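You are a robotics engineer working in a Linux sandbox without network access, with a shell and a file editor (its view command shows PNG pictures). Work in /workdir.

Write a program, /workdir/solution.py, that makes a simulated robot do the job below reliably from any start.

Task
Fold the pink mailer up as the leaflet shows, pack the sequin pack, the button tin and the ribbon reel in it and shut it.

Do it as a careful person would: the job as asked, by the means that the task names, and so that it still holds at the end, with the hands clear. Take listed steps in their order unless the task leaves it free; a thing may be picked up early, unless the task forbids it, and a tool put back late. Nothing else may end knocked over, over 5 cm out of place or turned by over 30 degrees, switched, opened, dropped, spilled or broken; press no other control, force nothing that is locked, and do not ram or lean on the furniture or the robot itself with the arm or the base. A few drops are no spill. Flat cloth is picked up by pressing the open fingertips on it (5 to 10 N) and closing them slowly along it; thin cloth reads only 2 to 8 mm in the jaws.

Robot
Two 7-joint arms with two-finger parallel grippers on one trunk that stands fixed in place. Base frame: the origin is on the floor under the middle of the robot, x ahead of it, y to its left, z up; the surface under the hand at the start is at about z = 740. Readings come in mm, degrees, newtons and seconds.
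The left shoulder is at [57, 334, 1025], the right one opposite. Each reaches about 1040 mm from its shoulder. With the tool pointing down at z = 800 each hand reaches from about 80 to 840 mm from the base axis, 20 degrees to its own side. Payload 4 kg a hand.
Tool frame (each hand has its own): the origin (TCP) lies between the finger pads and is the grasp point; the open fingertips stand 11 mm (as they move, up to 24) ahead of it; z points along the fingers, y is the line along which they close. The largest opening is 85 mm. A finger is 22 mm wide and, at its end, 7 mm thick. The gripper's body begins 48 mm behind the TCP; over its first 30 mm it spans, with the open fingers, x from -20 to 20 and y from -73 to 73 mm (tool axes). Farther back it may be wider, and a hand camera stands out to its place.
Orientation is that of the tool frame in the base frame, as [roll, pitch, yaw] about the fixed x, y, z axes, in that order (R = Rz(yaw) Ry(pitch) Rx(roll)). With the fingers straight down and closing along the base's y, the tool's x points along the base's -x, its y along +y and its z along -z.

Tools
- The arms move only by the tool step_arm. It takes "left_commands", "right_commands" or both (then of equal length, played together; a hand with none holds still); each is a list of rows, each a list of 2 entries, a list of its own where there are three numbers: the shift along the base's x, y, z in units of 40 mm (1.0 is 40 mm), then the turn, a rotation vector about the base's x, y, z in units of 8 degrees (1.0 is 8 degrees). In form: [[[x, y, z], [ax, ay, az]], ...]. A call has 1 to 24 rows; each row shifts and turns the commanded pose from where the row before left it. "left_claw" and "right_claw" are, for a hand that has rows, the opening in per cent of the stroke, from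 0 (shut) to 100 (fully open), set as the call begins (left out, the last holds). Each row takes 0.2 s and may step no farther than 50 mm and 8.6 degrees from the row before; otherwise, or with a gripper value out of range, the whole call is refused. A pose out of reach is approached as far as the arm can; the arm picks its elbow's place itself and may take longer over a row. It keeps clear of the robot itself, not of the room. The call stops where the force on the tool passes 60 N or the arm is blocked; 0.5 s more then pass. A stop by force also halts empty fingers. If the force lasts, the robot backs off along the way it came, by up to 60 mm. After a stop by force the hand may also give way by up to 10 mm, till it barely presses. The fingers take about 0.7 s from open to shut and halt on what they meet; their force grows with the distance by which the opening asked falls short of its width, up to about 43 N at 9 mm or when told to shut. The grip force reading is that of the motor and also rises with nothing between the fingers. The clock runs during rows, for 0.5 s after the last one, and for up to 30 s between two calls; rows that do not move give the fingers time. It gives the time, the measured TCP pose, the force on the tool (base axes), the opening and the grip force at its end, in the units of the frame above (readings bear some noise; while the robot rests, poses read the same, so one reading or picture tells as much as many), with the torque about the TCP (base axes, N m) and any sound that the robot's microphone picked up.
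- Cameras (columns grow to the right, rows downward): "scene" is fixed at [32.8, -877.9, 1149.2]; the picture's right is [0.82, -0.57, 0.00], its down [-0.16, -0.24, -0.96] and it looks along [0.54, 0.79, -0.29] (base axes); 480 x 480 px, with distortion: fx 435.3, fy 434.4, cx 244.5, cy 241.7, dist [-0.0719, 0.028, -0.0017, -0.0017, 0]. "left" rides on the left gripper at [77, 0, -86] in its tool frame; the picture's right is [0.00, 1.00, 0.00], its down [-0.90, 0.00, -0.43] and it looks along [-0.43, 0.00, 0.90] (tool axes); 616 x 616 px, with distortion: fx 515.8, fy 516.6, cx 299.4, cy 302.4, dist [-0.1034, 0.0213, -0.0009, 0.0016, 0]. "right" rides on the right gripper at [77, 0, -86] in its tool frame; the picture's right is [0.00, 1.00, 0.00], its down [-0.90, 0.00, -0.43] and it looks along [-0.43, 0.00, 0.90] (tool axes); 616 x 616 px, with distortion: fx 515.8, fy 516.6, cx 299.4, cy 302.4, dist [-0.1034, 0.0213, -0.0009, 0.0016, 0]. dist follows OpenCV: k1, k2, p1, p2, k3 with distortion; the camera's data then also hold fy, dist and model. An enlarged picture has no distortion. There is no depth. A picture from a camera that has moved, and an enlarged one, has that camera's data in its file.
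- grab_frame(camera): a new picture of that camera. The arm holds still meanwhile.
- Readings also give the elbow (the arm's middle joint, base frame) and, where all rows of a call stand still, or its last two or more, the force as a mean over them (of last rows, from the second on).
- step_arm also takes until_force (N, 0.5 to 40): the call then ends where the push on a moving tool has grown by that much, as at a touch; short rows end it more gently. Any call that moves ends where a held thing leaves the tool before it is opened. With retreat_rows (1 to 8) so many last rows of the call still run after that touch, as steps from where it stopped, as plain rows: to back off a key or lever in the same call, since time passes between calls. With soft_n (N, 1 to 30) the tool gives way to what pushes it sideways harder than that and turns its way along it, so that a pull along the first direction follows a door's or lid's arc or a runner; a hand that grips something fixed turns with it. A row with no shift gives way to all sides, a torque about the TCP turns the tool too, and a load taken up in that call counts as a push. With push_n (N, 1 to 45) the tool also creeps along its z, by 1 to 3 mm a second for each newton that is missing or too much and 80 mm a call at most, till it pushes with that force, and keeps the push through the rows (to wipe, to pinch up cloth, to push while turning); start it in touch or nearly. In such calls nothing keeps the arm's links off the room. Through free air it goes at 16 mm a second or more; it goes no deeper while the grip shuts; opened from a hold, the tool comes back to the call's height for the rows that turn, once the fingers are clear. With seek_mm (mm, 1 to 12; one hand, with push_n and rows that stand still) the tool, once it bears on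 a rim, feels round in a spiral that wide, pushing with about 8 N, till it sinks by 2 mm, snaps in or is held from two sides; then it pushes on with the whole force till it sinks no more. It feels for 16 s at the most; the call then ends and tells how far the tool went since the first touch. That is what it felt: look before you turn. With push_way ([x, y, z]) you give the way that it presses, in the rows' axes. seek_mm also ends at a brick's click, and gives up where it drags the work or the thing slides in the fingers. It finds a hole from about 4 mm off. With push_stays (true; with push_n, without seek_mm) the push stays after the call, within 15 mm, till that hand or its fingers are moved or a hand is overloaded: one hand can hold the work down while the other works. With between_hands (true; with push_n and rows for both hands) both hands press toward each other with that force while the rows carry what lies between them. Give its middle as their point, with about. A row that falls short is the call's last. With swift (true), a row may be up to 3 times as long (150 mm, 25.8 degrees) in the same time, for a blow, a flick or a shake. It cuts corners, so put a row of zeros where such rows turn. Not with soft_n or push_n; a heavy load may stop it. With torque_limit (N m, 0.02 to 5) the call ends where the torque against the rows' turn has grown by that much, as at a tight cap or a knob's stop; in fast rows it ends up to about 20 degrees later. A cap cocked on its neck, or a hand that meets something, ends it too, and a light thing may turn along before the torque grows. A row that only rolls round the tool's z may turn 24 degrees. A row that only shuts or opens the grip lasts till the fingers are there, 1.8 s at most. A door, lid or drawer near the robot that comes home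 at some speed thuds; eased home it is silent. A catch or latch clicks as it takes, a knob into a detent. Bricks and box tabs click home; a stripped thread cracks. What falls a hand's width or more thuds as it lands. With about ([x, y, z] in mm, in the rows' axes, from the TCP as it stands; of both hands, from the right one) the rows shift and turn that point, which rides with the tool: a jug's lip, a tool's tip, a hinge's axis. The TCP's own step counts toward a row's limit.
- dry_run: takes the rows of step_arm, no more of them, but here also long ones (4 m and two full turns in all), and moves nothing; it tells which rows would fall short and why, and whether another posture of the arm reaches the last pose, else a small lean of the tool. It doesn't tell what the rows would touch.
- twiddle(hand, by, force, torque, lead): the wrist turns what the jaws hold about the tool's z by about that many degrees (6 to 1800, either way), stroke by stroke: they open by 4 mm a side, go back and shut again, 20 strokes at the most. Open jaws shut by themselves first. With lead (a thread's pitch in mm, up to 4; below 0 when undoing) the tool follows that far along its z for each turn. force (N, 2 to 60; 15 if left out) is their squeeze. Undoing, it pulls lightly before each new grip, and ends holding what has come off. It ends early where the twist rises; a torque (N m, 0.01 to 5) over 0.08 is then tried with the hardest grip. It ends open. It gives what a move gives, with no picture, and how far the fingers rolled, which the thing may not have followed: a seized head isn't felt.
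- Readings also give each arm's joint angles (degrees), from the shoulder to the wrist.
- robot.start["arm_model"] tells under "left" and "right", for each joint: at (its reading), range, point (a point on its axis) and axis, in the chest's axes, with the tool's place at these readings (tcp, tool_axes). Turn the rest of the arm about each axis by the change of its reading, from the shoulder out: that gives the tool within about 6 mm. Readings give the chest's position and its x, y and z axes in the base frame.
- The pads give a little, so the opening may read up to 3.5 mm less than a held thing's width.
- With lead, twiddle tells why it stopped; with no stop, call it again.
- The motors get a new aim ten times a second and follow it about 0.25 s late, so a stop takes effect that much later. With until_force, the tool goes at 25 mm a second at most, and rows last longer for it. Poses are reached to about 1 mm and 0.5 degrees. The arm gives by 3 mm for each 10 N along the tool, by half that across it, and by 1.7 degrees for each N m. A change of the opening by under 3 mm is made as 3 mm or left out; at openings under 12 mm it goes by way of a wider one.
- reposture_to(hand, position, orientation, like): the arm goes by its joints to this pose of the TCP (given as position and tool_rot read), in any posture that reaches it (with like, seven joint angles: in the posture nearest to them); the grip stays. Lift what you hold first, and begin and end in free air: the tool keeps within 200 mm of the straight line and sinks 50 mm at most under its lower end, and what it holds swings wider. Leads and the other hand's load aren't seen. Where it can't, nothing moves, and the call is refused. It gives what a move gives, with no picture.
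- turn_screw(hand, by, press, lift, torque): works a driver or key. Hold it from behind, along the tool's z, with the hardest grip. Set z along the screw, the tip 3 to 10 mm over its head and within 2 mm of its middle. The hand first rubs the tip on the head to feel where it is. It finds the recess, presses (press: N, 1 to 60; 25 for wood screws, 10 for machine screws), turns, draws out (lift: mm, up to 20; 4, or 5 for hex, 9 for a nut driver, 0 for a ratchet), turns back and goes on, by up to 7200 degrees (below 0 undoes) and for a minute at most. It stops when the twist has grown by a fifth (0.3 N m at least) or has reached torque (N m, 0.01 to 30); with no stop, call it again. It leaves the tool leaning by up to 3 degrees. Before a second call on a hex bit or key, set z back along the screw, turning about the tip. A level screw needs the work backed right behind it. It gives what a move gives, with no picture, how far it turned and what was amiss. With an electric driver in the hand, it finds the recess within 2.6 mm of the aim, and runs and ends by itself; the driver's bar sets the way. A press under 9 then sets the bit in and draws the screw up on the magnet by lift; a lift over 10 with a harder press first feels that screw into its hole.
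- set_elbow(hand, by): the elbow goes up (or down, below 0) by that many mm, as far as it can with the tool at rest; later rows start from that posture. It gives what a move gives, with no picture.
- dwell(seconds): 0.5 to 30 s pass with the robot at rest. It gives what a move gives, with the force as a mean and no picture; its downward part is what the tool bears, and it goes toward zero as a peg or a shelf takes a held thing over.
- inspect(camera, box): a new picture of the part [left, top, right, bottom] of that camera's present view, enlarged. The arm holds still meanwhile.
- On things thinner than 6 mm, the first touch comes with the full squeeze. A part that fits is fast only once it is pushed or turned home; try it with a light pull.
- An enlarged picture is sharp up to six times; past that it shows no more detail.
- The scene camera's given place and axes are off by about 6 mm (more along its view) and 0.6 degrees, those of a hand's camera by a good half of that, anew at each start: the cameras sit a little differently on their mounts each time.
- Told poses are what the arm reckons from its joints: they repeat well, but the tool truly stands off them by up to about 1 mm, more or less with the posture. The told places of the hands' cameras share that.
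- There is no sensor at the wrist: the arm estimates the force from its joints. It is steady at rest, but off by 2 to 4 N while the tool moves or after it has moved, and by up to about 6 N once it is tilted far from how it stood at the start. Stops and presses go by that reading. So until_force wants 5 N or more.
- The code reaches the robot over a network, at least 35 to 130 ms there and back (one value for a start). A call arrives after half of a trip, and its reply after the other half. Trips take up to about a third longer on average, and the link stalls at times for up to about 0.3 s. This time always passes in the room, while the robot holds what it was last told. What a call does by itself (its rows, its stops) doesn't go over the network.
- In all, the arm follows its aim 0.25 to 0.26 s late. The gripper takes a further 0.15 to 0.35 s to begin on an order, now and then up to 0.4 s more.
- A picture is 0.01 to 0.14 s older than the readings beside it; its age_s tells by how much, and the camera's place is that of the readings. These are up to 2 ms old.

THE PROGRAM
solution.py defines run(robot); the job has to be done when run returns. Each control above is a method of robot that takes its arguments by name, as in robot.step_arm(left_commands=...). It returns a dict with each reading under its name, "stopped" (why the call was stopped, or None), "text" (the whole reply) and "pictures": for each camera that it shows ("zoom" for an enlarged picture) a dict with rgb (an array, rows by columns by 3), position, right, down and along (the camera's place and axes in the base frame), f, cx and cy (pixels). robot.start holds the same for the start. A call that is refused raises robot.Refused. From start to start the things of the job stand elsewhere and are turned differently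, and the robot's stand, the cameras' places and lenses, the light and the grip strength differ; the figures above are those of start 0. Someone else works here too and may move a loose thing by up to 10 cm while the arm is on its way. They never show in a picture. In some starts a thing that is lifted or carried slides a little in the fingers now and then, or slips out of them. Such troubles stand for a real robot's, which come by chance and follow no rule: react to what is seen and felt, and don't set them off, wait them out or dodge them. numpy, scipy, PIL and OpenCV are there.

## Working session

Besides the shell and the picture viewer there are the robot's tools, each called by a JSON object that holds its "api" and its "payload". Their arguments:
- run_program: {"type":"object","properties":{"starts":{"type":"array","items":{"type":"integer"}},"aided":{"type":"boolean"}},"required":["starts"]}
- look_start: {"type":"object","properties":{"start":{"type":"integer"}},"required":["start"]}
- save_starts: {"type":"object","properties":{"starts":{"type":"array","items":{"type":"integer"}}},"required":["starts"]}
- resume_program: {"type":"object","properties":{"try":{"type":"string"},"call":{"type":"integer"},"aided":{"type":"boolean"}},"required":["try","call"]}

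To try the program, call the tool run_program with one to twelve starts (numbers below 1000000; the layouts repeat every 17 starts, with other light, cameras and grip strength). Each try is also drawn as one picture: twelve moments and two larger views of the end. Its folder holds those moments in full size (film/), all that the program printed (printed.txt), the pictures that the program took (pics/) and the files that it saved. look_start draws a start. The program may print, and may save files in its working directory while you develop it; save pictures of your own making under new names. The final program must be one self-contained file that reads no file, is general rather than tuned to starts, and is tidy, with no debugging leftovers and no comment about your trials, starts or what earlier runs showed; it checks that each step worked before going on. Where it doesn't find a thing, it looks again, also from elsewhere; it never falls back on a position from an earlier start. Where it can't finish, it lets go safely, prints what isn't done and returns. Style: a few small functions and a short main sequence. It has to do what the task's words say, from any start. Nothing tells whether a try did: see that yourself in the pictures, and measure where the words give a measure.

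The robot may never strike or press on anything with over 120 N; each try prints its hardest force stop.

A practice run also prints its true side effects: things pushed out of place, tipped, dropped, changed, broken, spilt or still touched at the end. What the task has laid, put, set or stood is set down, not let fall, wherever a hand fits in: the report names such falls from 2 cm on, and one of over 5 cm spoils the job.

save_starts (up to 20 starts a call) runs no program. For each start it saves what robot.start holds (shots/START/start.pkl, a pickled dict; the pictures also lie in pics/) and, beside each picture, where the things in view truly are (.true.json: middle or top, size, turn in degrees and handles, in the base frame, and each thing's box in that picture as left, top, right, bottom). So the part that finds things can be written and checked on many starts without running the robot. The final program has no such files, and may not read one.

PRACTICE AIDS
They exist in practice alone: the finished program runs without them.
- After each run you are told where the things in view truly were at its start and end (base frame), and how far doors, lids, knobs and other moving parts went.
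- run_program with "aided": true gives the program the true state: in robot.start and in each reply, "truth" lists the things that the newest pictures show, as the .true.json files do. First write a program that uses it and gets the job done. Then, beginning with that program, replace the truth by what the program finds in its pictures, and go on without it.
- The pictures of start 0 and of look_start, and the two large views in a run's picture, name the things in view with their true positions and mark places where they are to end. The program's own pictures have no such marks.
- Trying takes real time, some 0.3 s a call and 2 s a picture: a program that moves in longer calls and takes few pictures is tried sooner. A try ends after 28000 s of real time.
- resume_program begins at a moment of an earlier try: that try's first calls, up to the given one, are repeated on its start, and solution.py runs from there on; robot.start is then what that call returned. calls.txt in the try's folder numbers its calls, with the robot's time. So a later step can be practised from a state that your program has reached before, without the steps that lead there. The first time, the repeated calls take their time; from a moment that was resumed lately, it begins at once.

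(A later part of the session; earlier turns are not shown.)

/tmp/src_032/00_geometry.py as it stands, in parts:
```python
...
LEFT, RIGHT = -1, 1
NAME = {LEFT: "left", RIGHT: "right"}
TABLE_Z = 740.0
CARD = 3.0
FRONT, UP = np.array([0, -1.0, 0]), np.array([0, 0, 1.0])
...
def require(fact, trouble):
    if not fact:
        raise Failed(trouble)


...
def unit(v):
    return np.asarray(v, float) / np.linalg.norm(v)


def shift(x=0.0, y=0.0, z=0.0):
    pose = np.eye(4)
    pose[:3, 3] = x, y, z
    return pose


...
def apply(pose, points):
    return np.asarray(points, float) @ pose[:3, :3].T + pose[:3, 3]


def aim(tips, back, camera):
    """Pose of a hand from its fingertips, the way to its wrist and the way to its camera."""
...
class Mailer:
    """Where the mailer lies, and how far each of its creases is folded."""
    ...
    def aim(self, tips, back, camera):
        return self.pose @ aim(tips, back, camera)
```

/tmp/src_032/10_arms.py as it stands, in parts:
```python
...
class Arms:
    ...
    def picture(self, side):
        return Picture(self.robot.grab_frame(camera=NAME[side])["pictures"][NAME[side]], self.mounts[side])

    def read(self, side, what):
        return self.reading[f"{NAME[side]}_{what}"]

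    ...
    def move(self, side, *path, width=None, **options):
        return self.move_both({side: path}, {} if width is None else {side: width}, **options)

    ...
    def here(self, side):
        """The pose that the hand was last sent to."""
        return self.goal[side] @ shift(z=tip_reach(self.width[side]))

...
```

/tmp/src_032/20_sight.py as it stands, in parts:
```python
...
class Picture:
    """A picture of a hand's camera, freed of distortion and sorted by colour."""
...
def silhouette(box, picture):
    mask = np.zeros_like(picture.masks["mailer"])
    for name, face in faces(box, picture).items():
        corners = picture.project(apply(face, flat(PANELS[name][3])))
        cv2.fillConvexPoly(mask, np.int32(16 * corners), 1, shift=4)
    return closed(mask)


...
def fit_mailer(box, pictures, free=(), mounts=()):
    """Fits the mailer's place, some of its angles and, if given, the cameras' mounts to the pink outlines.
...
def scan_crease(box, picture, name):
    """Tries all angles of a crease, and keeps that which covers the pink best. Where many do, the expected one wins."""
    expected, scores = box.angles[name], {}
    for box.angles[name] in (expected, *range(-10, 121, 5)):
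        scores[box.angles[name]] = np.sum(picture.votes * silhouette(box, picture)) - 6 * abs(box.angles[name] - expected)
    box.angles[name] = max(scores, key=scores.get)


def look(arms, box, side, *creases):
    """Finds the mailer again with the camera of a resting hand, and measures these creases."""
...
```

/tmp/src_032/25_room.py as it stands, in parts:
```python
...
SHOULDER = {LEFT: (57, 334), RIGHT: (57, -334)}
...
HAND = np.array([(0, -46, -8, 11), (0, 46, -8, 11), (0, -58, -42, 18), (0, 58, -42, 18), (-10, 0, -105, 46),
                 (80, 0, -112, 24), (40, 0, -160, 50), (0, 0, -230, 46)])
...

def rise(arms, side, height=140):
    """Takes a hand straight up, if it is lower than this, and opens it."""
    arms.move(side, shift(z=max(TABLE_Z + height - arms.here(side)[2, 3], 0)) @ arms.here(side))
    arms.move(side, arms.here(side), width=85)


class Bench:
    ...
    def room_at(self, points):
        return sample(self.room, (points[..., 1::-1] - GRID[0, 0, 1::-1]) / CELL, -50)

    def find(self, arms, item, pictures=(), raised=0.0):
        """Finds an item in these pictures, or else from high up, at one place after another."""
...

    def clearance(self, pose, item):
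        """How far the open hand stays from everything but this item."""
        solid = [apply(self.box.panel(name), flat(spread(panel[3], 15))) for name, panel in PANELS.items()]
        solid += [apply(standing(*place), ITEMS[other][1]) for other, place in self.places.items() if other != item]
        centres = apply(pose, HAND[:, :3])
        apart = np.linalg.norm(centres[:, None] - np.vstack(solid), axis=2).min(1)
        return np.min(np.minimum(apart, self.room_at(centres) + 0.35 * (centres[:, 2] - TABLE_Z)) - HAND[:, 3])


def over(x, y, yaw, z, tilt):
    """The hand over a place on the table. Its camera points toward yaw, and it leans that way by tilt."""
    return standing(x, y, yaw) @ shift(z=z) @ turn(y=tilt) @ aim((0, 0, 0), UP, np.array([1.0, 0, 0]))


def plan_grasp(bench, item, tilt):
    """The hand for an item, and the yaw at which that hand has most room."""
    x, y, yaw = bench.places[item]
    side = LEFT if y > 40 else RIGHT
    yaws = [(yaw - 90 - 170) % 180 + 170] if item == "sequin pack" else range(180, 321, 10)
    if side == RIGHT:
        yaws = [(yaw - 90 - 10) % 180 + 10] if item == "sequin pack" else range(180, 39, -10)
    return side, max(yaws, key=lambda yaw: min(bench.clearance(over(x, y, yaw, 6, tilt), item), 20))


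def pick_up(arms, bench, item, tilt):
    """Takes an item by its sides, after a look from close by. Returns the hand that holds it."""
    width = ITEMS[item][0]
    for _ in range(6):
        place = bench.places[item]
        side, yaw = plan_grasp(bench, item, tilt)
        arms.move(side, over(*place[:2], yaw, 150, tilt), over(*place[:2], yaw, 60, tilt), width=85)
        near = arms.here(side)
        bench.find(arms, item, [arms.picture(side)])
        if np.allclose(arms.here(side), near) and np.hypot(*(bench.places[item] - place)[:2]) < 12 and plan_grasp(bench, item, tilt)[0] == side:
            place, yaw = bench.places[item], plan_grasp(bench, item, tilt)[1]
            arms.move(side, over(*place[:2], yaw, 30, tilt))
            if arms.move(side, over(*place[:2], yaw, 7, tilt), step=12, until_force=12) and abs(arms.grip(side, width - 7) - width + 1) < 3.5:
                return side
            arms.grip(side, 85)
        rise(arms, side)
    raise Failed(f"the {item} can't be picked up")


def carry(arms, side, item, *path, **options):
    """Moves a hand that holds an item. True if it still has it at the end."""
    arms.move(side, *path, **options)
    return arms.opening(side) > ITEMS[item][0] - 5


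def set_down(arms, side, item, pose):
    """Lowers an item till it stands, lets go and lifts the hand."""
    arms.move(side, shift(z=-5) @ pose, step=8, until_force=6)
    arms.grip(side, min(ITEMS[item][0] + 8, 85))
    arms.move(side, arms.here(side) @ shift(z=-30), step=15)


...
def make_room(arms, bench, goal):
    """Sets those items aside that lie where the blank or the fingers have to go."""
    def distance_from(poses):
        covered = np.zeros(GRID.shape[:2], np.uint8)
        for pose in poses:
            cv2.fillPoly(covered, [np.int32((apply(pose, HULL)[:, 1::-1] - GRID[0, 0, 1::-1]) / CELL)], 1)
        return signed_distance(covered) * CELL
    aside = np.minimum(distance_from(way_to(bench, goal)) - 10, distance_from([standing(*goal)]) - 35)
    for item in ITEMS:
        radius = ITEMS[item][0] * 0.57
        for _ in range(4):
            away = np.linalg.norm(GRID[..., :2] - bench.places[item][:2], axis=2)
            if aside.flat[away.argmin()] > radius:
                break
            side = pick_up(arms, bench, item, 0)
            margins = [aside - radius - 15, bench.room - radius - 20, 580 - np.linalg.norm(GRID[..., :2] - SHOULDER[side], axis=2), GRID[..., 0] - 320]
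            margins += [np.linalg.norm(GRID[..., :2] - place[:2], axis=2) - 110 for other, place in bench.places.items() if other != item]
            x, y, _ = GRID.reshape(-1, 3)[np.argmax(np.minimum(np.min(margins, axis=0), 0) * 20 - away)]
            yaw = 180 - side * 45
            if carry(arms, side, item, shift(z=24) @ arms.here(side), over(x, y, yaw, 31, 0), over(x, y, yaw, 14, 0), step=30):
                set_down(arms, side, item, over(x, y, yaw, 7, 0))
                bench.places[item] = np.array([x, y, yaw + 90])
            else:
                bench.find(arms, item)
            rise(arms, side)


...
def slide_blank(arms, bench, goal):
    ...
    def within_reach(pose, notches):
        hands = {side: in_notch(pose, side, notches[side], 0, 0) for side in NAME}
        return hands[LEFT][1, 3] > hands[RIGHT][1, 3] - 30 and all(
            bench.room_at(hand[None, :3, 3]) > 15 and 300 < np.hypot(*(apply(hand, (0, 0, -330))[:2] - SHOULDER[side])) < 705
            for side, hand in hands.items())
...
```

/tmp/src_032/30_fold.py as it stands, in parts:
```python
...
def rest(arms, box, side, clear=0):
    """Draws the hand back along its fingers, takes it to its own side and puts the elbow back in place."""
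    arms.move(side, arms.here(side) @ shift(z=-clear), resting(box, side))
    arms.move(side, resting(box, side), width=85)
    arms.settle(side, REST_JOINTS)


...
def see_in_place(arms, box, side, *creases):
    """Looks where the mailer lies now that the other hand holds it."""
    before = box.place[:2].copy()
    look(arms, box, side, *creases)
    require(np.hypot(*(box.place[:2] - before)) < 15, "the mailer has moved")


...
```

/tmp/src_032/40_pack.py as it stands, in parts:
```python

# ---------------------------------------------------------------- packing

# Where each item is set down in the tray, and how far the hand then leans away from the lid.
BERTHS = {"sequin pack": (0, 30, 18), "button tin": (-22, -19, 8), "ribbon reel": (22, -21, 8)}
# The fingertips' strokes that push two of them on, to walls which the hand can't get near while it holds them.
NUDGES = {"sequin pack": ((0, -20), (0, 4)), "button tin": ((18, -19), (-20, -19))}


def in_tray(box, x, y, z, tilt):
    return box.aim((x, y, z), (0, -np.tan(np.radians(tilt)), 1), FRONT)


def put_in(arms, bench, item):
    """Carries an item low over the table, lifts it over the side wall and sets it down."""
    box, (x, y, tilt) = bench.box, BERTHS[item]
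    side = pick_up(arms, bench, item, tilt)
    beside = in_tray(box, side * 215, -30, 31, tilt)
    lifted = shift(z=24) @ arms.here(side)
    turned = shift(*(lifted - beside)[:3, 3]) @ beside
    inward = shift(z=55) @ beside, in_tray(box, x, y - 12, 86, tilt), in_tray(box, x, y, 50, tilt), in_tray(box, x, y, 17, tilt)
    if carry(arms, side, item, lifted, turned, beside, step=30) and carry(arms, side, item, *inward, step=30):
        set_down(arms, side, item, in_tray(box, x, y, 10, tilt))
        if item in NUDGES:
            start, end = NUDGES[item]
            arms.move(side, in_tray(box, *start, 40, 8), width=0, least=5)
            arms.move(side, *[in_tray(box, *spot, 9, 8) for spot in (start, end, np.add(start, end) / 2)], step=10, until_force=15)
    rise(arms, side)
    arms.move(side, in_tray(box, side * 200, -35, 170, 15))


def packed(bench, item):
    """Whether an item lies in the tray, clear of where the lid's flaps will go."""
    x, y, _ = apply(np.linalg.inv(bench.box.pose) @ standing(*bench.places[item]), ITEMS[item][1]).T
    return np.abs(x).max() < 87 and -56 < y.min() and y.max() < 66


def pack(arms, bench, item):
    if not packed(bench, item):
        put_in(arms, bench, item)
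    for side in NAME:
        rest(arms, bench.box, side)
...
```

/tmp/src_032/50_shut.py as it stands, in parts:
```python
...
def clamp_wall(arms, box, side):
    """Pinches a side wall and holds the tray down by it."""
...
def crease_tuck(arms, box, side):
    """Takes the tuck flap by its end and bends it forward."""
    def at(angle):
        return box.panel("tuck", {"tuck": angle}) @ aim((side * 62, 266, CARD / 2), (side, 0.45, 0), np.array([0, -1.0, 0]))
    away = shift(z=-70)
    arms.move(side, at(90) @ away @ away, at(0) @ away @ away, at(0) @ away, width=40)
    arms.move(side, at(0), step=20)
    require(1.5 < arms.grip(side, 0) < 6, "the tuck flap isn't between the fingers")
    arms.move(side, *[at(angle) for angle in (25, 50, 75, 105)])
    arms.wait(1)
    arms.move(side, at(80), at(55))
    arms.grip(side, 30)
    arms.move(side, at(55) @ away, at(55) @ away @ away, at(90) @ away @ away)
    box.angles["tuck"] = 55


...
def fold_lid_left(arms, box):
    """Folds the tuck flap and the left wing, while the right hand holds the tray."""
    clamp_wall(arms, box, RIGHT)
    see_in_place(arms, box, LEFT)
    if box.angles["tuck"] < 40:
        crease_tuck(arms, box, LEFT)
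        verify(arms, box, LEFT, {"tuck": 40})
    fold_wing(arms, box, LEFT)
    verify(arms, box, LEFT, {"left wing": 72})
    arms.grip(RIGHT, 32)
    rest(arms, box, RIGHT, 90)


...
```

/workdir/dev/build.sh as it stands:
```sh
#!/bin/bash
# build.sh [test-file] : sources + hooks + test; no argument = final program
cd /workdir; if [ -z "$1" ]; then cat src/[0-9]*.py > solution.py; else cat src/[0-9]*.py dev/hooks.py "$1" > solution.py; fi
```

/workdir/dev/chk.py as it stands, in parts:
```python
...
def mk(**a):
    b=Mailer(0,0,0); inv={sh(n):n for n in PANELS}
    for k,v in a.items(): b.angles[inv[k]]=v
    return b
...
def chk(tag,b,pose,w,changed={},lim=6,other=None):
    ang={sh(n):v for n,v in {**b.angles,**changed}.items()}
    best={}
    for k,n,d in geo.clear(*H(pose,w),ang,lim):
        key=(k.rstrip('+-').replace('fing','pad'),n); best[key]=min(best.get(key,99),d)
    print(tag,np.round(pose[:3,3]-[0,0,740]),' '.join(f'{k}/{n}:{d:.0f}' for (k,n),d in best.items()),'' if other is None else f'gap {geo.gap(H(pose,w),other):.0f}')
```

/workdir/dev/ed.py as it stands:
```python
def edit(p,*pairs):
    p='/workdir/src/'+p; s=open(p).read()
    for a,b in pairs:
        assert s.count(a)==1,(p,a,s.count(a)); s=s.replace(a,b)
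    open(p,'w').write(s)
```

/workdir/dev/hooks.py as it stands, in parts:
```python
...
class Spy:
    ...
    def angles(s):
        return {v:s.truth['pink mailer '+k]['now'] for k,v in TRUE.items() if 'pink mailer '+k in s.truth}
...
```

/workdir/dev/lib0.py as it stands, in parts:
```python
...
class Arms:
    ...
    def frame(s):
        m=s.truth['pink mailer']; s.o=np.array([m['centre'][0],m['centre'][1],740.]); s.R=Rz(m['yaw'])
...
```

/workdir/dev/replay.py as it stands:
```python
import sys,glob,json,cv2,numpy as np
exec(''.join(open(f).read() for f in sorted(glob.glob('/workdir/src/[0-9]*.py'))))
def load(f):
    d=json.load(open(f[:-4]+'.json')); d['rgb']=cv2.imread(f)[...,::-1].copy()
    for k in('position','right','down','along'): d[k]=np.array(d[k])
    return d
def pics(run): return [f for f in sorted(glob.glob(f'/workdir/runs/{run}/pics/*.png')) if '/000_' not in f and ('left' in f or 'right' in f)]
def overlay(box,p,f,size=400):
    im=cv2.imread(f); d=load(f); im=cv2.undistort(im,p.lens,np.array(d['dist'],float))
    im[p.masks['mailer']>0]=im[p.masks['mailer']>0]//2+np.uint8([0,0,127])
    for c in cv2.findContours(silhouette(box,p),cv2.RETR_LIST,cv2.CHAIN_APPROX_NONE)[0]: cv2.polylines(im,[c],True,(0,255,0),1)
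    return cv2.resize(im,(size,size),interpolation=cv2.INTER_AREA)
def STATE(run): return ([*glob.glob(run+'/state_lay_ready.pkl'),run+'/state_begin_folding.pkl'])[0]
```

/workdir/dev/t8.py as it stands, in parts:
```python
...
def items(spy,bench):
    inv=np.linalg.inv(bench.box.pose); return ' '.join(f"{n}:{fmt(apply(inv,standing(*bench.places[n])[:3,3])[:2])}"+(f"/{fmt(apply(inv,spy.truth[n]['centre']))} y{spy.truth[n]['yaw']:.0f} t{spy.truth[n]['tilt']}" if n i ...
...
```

```bash
cd /workdir && for d in runs/032_start*; do echo "${d##*start}: $(grep -o -E "(tuck|lid|[LR]w|[LR][oti]|[LR][fb]e|F|B)=-?[0-9]+/-?[0-9]+" $d/log.txt | awk -F'[=/]' '{d=$2-$3; if(d<0)d=-d; if(d>5 || $1=="tuck"|| $1=="lid") printf "%s ",$0}')"; done; ls runs/032_start29/look43*; cat > /tmp/v.py <<'E'
exec(open('/workdir/dev/replay.py').read())
import pickle
T=[]
for run,k in (('032_start29','crease'),('032_start30','crease'),('032_start30','shut'),('032_start30','end')):
    run='/workdir/runs/'+run; mounts=pickle.load(open(STATE(run),'rb'))['mounts']
    for lk in sorted(glob.glob(run+'/look*.pkl')):
        L=pickle.load(open(lk,'rb')); A=L['angles']; cam,data=list(L['pic'].items())[0]
        if {'crease':A['tuck']>40,'shut':A['tuck']>40 and cam=='right','end':A['lid']>80}[k]: break
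    p=Picture(data,mounts[LEFT if cam=='left' else RIGHT]); box=Mailer(*L['place']); box.angles.update(A)
    im=cv2.undistort(data['rgb'][...,::-1].copy(),p.lens,np.array(data['dist'],float))
    for c in cv2.findContours(silhouette(box,p),cv2.RETR_LIST,cv2.CHAIN_APPROX_NONE)[0]: cv2.polylines(im,[c],True,(0,255,0),1)
    T.append(cv2.resize(im,(350,350),interpolation=cv2.INTER_AREA))
cv2.imwrite('/tmp/a.png',np.hstack(T))
E
python3 /tmp/v.py
```

```text
18: tuck=54/54 lid=-3/-1 tuck=56/54 Rw=79/87 lid=91/91 tuck=90/88 
21: tuck=55/55 lid=-2/-1 tuck=55/55 Rw=81/88 lid=91/91 tuck=90/88 
24: tuck=54/54 Lw=86/80 lid=-2/-1 tuck=56/52 Rw=82/88 lid=96/91 tuck=90/88 
28: tuck=54/53 lid=-2/-1 tuck=56/53 Rw=80/88 lid=91/91 tuck=90/88 
29: tuck=36/53 tuck=36/55 tuck=36/55 tuck=36/55 
30: tuck=54/54 lid=-2/-1 tuck=54/53 Rw=80/88 lid=91/91 tuck=90/88 
31: tuck=54/54 lid=-2/-1 tuck=55/53 Rw=80/86 lid=91/91 tuck=90/88 
33: tuck=54/53 lid=-1/-1 tuck=53/53 lid=112/90 tuck=90/90 
runs/032_start29/look433.pkl
```

View /tmp/a.png

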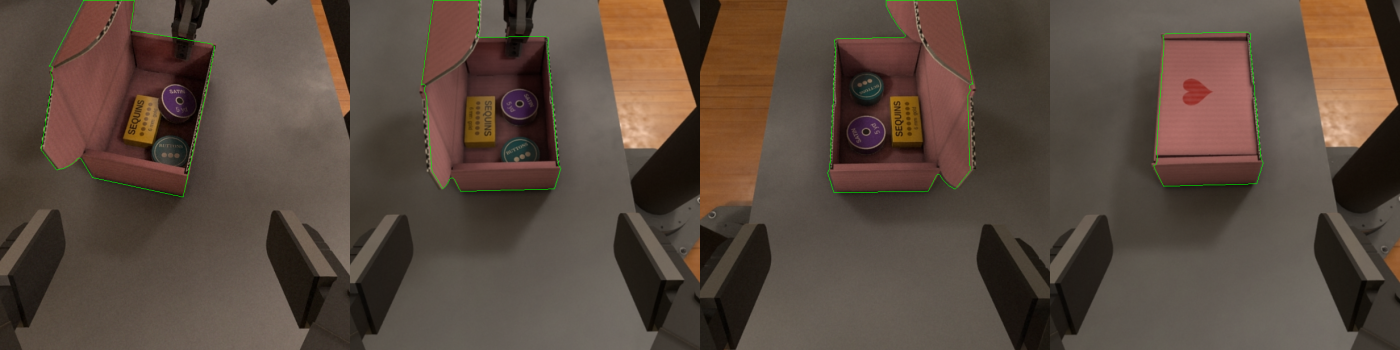

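```bash
cd /workdir && cat > /tmp/v.py <<'E'
exec(open('/workdir/dev/vt8.py').read().split("S=pickle")[0])
run='/workdir/runs/032_start29'; mounts=pickle.load(open(STATE(run),'rb'))['mounts']
L=pickle.load(open(run+'/look433.pkl','rb')); data=L['pic']['left']; p=Picture(data,mounts[LEFT]); box=Mailer(*L['place']); box.angles.update(L['angles']); box.angles['tuck']=55
for a in range(20,80,5):
    box.angles['tuck']=a; print(a,int(np.sum(p.votes*silhouette(box,p))),end='; ')
box.angles['tuck']=55; scan_crease(box,p,'tuck'); print(box.angles['tuck'],fit_mailer(box,[p],['tuck','front','back']),box.angles['tuck'])
im=np.uint8(p.rgb[...,::-1]); s=np.hypot(p.tint[...,0],p.tint[...,1]); m=p.masks['mailer']
cv2.imwrite('/tmp/a.png',np.hstack([im[:350,50:400],cv2.applyColorMap(np.uint8(np.clip(s*500,0,255)),cv2.COLORMAP_JET)[:350,50:400],(im//2+m[...,None]*np.uint8([0,120,0]))[:350,50:400]]))
# saturation of the faces over all looks
lo=[]
for run in sorted(glob.glob('/workdir/runs/032*')):
    mounts=pickle.load(open(STATE(run),'rb'))['mounts']; v=[];t=[]
    for lk in sorted(glob.glob(run+'/look*.pkl'))[::2]:
        L=pickle.load(open(lk,'rb')); cam,data=list(L['pic'].items())[0]; p=Picture(data,mounts[LEFT if cam=='left' else RIGHT]); box=Mailer(*L['place']); box.angles.update(L['angles'])
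        sil=silhouette(box,p); ins=cv2.erode(sil,np.ones((15,15)))>0; ins&=p.tint[...,2]>0.1
        out=(cv2.dilate(sil,np.ones((41,41)))>0)&(cv2.dilate(sil,np.ones((13,13)))==0)&(p.tint[...,2]>-0.75)
        v.append(np.percentile(p.tint[...,0][ins],5) if ins.sum()>500 else 1); t.append(np.percentile(p.tint[...,0][out],90))
    print(run[-8:],'bright pink p5',np.sort(v)[:3].round(2),'table near p90',np.sort(t)[::-1][:4].round(2))
E
python3 /tmp/v.py
```

```text
20 38250; 25 39328; 30 40491; 35 40639; 40 40666; 45 40656; 50 40667; 55 40684; 60 40704; 65 40725; 70 40735; 75 40552; 55 0.9058823529411765 55.75742643148029
_start18 bright pink p5 [0.16 0.21 0.22] table near p90 [0.31 0.08 0.08 0.08]
_start21 bright pink p5 [0.15 0.17 0.18] table near p90 [0.31 0.06 0.06 0.06]
_start24 bright pink p5 [0.19 0.22 0.24] table near p90 [0.33 0.09 0.09 0.09]
_start28 bright pink p5 [0.16 0.2  0.21] table near p90 [0.32 0.09 0.09 0.08]
_start29 bright pink p5 [0.15 0.15 0.16] table near p90 [0.35 0.08 0.07 0.07]
_start30 bright pink p5 [0.16 0.2  0.22] table near p90 [0.32 0.22 0.08 0.07]
_start31 bright pink p5 [0.19 0.21 0.21] table near p90 [0.34 0.08 0.08 0.07]
_start33 bright pink p5 [0.15 0.15 0.17] table near p90 [0.34 0.08 0.07 0.05]
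```

View /tmp/a.png

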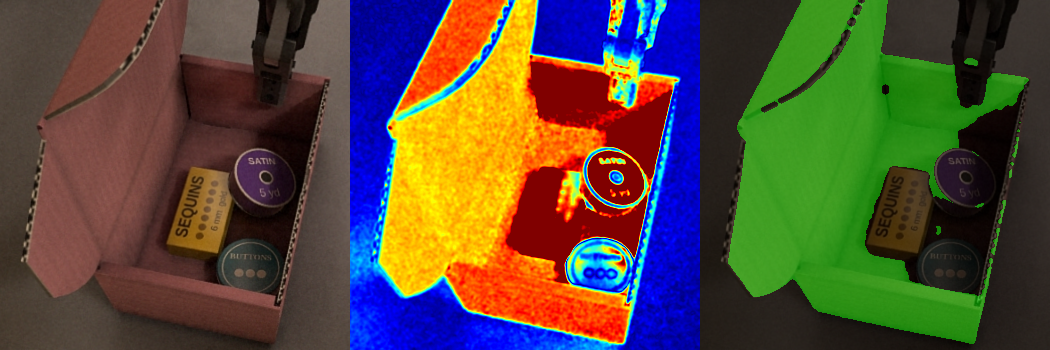

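```bash
cd /workdir && python3 - <<'E'
exec(open('/workdir/dev/ed.py').read())
edit('20_sight.py',('- 6 * abs(box.angles[name] - expected)','- 15 * abs(box.angles[name] - expected)'))
edit('25_room.py',
('''    def clearance(self, pose, item):
        """How far the open hand stays from everything but this item."""''','''    def spot(self, item):
        """Where an item lies in the mailer's frame."""
        return apply(np.linalg.inv(self.box.pose), (*self.places[item][:2], 0))[:2]

    def is_packed(self, item):
        return self.box.angles["left inner"] > 45 and np.all(np.abs(self.spot(item)) < (85, 52))

    def clearance(self, side, pose, item):
        """How far the open hand stays from everything but this item, and its wrist from the shoulder."""'''),
('''        return np.min(np.minimum(apart, self.room_at(centres) + 0.35 * (centres[:, 2] - TABLE_Z)) - HAND[:, 3])
''','''        apart = np.minimum(apart, self.room_at(centres) + 0.35 * (centres[:, 2] - TABLE_Z)) - HAND[:, 3]
        return min(*apart, wrist_reach(side, pose) - 235)
'''),
('''def rise(arms''','''def wrist_reach(side, pose):
    """How far the wrist is from the shoulder, seen from above."""
    return np.hypot(*(apply(pose, (0, 0, -330))[:2] - SHOULDER[side]))


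def rise(arms'''),
('bench.clearance(over(x, y, yaw, 6, tilt), item)','bench.clearance(side, over(x, y, yaw, 6, tilt), item)'),
('300 < np.hypot(*(apply(hand, (0, 0, -330))[:2] - SHOULDER[side])) < 705','300 < wrist_reach(side, hand) < 705'),
('''    for _ in range(6):
        place = bench.places[item]
''','''    for _ in range(4):
        require(not bench.is_packed(item), f"the {item} has dropped into the tray")
        place = bench.places[item]
'''))
edit('50_shut.py',
('''    arms.move(side, at(90) @ away @ away, at(0) @ away @ away, at(0) @ away, width=40)
    arms.move(side, at(0), step=20)
''','''    start = at(box.angles["tuck"])
    arms.move(side, at(90) @ away @ away, start @ away @ away, start @ away, width=40)
    arms.move(side, start, step=20)
'''),
('''    arms.move(side, *[at(angle) for angle in (25, 50, 75, 105)])
''','''    arms.move(side, *map(at, np.linspace(box.angles["tuck"], 105, 5)[1:]))
    box.angles["tuck"] = 55
'''),
('''at(90) @ away @ away)
    box.angles["tuck"] = 55
''','''at(90) @ away @ away)
'''),
('''    clamp_wall(arms, box, RIGHT)
    see_in_place(arms, box, LEFT)
''','''    clamp_wall(arms, box, RIGHT)
    see_in_place(arms, box, LEFT, "tuck")
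'''))
open('src/40_pack.py','w').write('''

# ---------------------------------------------------------------- packing

# Where each item is set down in the tray, and how far the hand then leans away from the lid.
BERTHS = {"sequin pack": (0, 30, 18), "button tin": (-22, -19, 8), "ribbon reel": (22, -21, 8)}


def in_tray(box, x, y, z, tilt=8):
    return box.aim((x, y, z), (0, -np.tan(np.radians(tilt)), 1), FRONT)


def leave_tray(arms, box, side):
    rise(arms, side)
    arms.move(side, in_tray(box, side * 200, -35, 170, 15))


def put_in(arms, bench, item):
    """Carries an item low over the table, lifts it over the side wall and sets it down."""
    box, (x, y, tilt) = bench.box, BERTHS[item]
    if item == "ribbon reel" and bench.spot("button tin")[0] > 0:
        x = -x
    side = pick_up(arms, bench, item, tilt)

    def at(x, z):
        return in_tray(box, x, min(y, 16), z, tilt)
    lifted, beside = shift(z=24) @ arms.here(side), at(side * 215, 31)
    if carry(arms, side, item, lifted, shift(*(lifted - beside)[:3, 3]) @ beside, beside, step=30):
        look(arms, box, -side)
        if carry(arms, side, item, at(side * 215, 86), at(x, 86), in_tray(box, x, y, 50, tilt), in_tray(box, x, y, 19, tilt), step=30):
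            set_down(arms, side, item, in_tray(box, x, y, 10, tilt))
    leave_tray(arms, box, side)


def shove(arms, box, start, end, width):
    """Pushes with the fingertips along the floor of the tray, if they find room at the start."""
    side = RIGHT if start[0] > 0 else LEFT
    arms.move(side, in_tray(box, side * 200, -35, 170, 15), in_tray(box, *start, 140), width=width)
    arms.move(side, in_tray(box, *start, 45))
    if arms.move(side, in_tray(box, *start, 9), step=12, until_force=8):
        arms.move(side, in_tray(box, *end, 9), in_tray(box, *(end + 8 * unit(np.subtract(start, end))), 11), step=10, until_force=12)
    leave_tray(arms, box, side)


def stow(arms, bench, item):
    """Makes room for the next item. The pack is pushed back, the tin aside: the hand can't get so near a wall while it holds them."""
    x, y = bench.spot(item)
    if item == "sequin pack" and y > -5:
        x = np.clip(x, -38, 38)
        shove(arms, bench.box, (x, max(y - 48, -34)), (x, 4), 30)
    if item == "button tin":
        way, y = np.copysign(1, x), np.clip(y, -30, 20)
        shove(arms, bench.box, (x - 43 * way, y), (20 * way, y), 0)


def see_packed(arms, bench, item):
    for side in NAME:
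        rest(arms, bench.box, side)
    look(arms, bench.box, LEFT)
    bench.find(arms, item, [arms.picture(side) for side in NAME], CARD)
    require(bench.is_packed(item), f"the {item} isn't in the tray")


def pack(arms, bench, item):
    if not bench.is_packed(item):
        put_in(arms, bench, item)
    see_packed(arms, bench, item)
    if item != "ribbon reel":
        stow(arms, bench, item)
        see_packed(arms, bench, item)
''')
edit('90_main.py',('for _ in range(4):','for _ in range(5):'))
E
cat > /tmp/c.py <<'E'
exec(open('/workdir/dev/chk.py').read())
b=mk(F=89,B=89,Lo=90,Lt=90,Li=90,Ro=90,Rt=90,Ri=90,Lfe=90,Lbe=90,Rfe=90,Rbe=90)
for tag,a,w in (('a',(-215,16,86,18),75),('b',(-120,16,86,18),75),('c',(0,16,86,18),75),('d',(0,23,68,18),75),('e',(0,30,50,18),75),('f',(38,-34,9),30),('g',(38,4,9),30),('h',(38,4,140),85),('i',(43,-30,9),0),('j',(43,20,9),0),('k',(20,20,140),85),('l',(0,30,140,18),85)):
    chk(tag,b,in_tray(b,*a),w,lim=12)
E
python3 /tmp/c.py
```

```text
a [-215.   16.   86.]  
b [-120.   16.   86.]  
c [ 0. 16. 86.]  
d [ 0. 23. 68.]  
e [ 0. 30. 50.] box/lid:8 
f [ 38. -34.   9.] pad/floor:4 pad/F:8 link/F:-1 link/Ro:6 link/Rt:1 link/Ri:1 link/Rfe:4 
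g [38.  4.  9.] pad/floor:4 link/Ro:6 link/Rt:1 link/Ri:1 link/Rbe:9 link/Rfe:7 
h [ 38.   4. 140.]  
i [ 43. -30.   9.] pad/floor:4 link/F:1 link/Ro:10 link/Rt:4 link/Ri:4 link/Rfe:8 
j [43. 20.  9.] pad/floor:4 link/Ro:10 link/Rt:4 link/Ri:4 link/Rbe:12 box/lid:0 
k [ 20.  20. 140.] box/tuck:1 
l [  0.  30. 140.] box/tuck:10 
```

```bash
cd /workdir && python3 - <<'E'
exec(open('/workdir/dev/ed.py').read())
edit('40_pack.py',
('def in_tray(box, x, y, z, tilt=8):','def in_tray(box, x, y, z, tilt):'),
('''    side = RIGHT if start[0] > 0 else LEFT
    arms.move(side, in_tray(box, side * 200, -35, 170, 15), in_tray(box, *start, 140), width=width)
    arms.move(side, in_tray(box, *start, 45))
    if arms.move(side, in_tray(box, *start, 9), step=12, until_force=8):
        arms.move(side, in_tray(box, *end, 9), in_tray(box, *(end + 8 * unit(np.subtract(start, end))), 11), step=10, until_force=12)
''','''    def at(spot, z):
        return in_tray(box, *spot, z, np.interp(spot[1], (-30, 30), (2, 18)))
    side = RIGHT if start[0] > 0 else LEFT
    arms.move(side, in_tray(box, side * 200, -35, 170, 15), at(start, 140), width=width)
    arms.move(side, at(start, 42))
    if arms.move(side, at(start, 9), step=12, until_force=8):
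        arms.move(side, at(end, 9), at(end + 8 * unit(np.subtract(start, end)), 11), step=10, until_force=12)
'''),
('np.clip(x, -38, 38)','np.clip(x, -33, 33)'))
E
cat dev/plan.py | head -40 | cut -c1-200; dev/build.sh dev/t8.py; python3 -c "
import ast,builtins
src=open('/workdir/solution.py').read(); t=ast.parse(src)
names={n.id for n in ast.walk(t) if isinstance(n,ast.Name) and isinstance(n.ctx,ast.Load)}
defs={n.id for n in ast.walk(t) if isinstance(n,ast.Name) and not isinstance(n.ctx,ast.Load)}|{n.name for n in ast.walk(t) if isinstance(n,(ast.FunctionDef,ast.ClassDef,ast.ExceptHandler))}|{n.arg for n in ast.walk(t) if isinstance(n,ast.arg)}|{(a.asname or a.name) for n in ast.walk(t) if isinstance(n,(ast.Import,ast.ImportFrom)) for a in n.names}
print(names-defs-set(dir(builtins)))"
```

```text
"""offline check of the room-making plan on recorded surveys, with the kinematic fake"""
import sys,os,glob,pickle,re,numpy as np; sys.path.insert(0,'/workdir/dev'); import fake,leaf,geo,cv2
os.makedirs('/tmp/off',exist_ok=True); os.chdir('/tmp/off'); L=leaf.leaflets(); ims=[]
for f in sorted(glob.glob('/workdir/runs/027*/survey.pkl')):
    d=pickle.load(open(f,'rb')); s=int(f.split('start')[1].split('/')[0])
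    g={}; exec(compile(open('/workdir/solution.py').read(),'solution','exec'),g)
    r=fake.Fake(s,None); V=iter(d['views']); r.grab_frame=lambda camera:{'pictures':{camera:next(V)['pic']},'text':''}
    spy=g['Spy'](r); spy.quiet=True; arms=g['Arms'](spy); bench=g['Bench'](); bench.survey(arms); box=bench.box; goal=g['working_place'](bench)
    im=cv2.cvtColor(np.uint8(np.clip(bench.room*8,0,110)),cv2.COLOR_GRAY2BGR); im=cv2.resize(im,None,fx=2,fy=2); pr=lambda P:np.int32((np.atleast_2d(P)[:,1::-1]-(-750,150))/2.5)
    old={k:v.copy() for k,v in bench.places.items()}; way=g['way_to'](bench,goal)
    for k,p in enumerate(way[::3]+way[-1:]): cv2.polylines(im,[pr(g['apply'](p,g['HULL']))],True,(255,255,255) if k==0 else (0,255,0) if p is way[-1] else (150,90,200),1)
    dl=min(leaf.dist(g['apply'](p,g['flat'](np.vstack([g['spread'](v[3],10) for v in g['PANELS'].values()]))),L[s]).min() for p in way[2:])
    arms.picture=lambda side:None; g['find_item']=lambda item,p:bench.places[item]; g['look']=lambda *a:None
    arms.grip=lambda side,w:(g['Arms'].grip(arms,side,w),w+6)[1]; g['carry']=lambda arms,side,item,*p,**o:(arms.move(side,*p,**o),True)[1]
    n=len(r.trace); t=r.t; g['make_room'](arms,bench,goal); t1=r.t; g['square_up'](arms,bench,goal)
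    for k in old:
        cv2.circle(im,pr(old[k])[0].tolist(),10,(0,255,255),1); cv2.circle(im,pr(bench.places[k])[0].tolist(),10,(0,160,255),2)
    for st in r.trace[n:]:
        if st['fn']=='slide_blank':
            for h,c in (('left',(255,100,0)),('right',(0,0,255))):
                if st[h][0][2]<770: cv2.circle(im,pr(st[h][0])[0].tolist(),2,c,-1)
    dh=min((leaf.dist(leaf.points(st,'right'),L[s]).min(),st['fn']) for st in r.trace)
    notes={}
    for l in open('log.txt'):
        for k,v in re.findall(r'((?:left|right) \w+|gap)=(-?\d+)',l): notes[l.split()[1]+':'+k.replace(' ','')]=v
    print(s,goal,f'room {t1-t:.0f}s square {r.t-t1:.0f}s blank-leaflet {dl:.0f} hand-leaflet {dh[0]:.0f} {dh[1]}',*[f'{k}={v}' for k,v in notes.items() if 'fast' not in k])
    im=im[::-1,::-1].copy(); cv2.putText(im,str(s),(4,20),0,0.7,(255,255,255),2); ims.append(im[40:,40:-30])
while len(ims)%3: ims.append(0*ims[0])
cv2.imwrite('/workdir/dev/a.png',np.vstack([np.hstack(ims[i:i+3]) for i in range(0,len(ims),3)]))
set()
```

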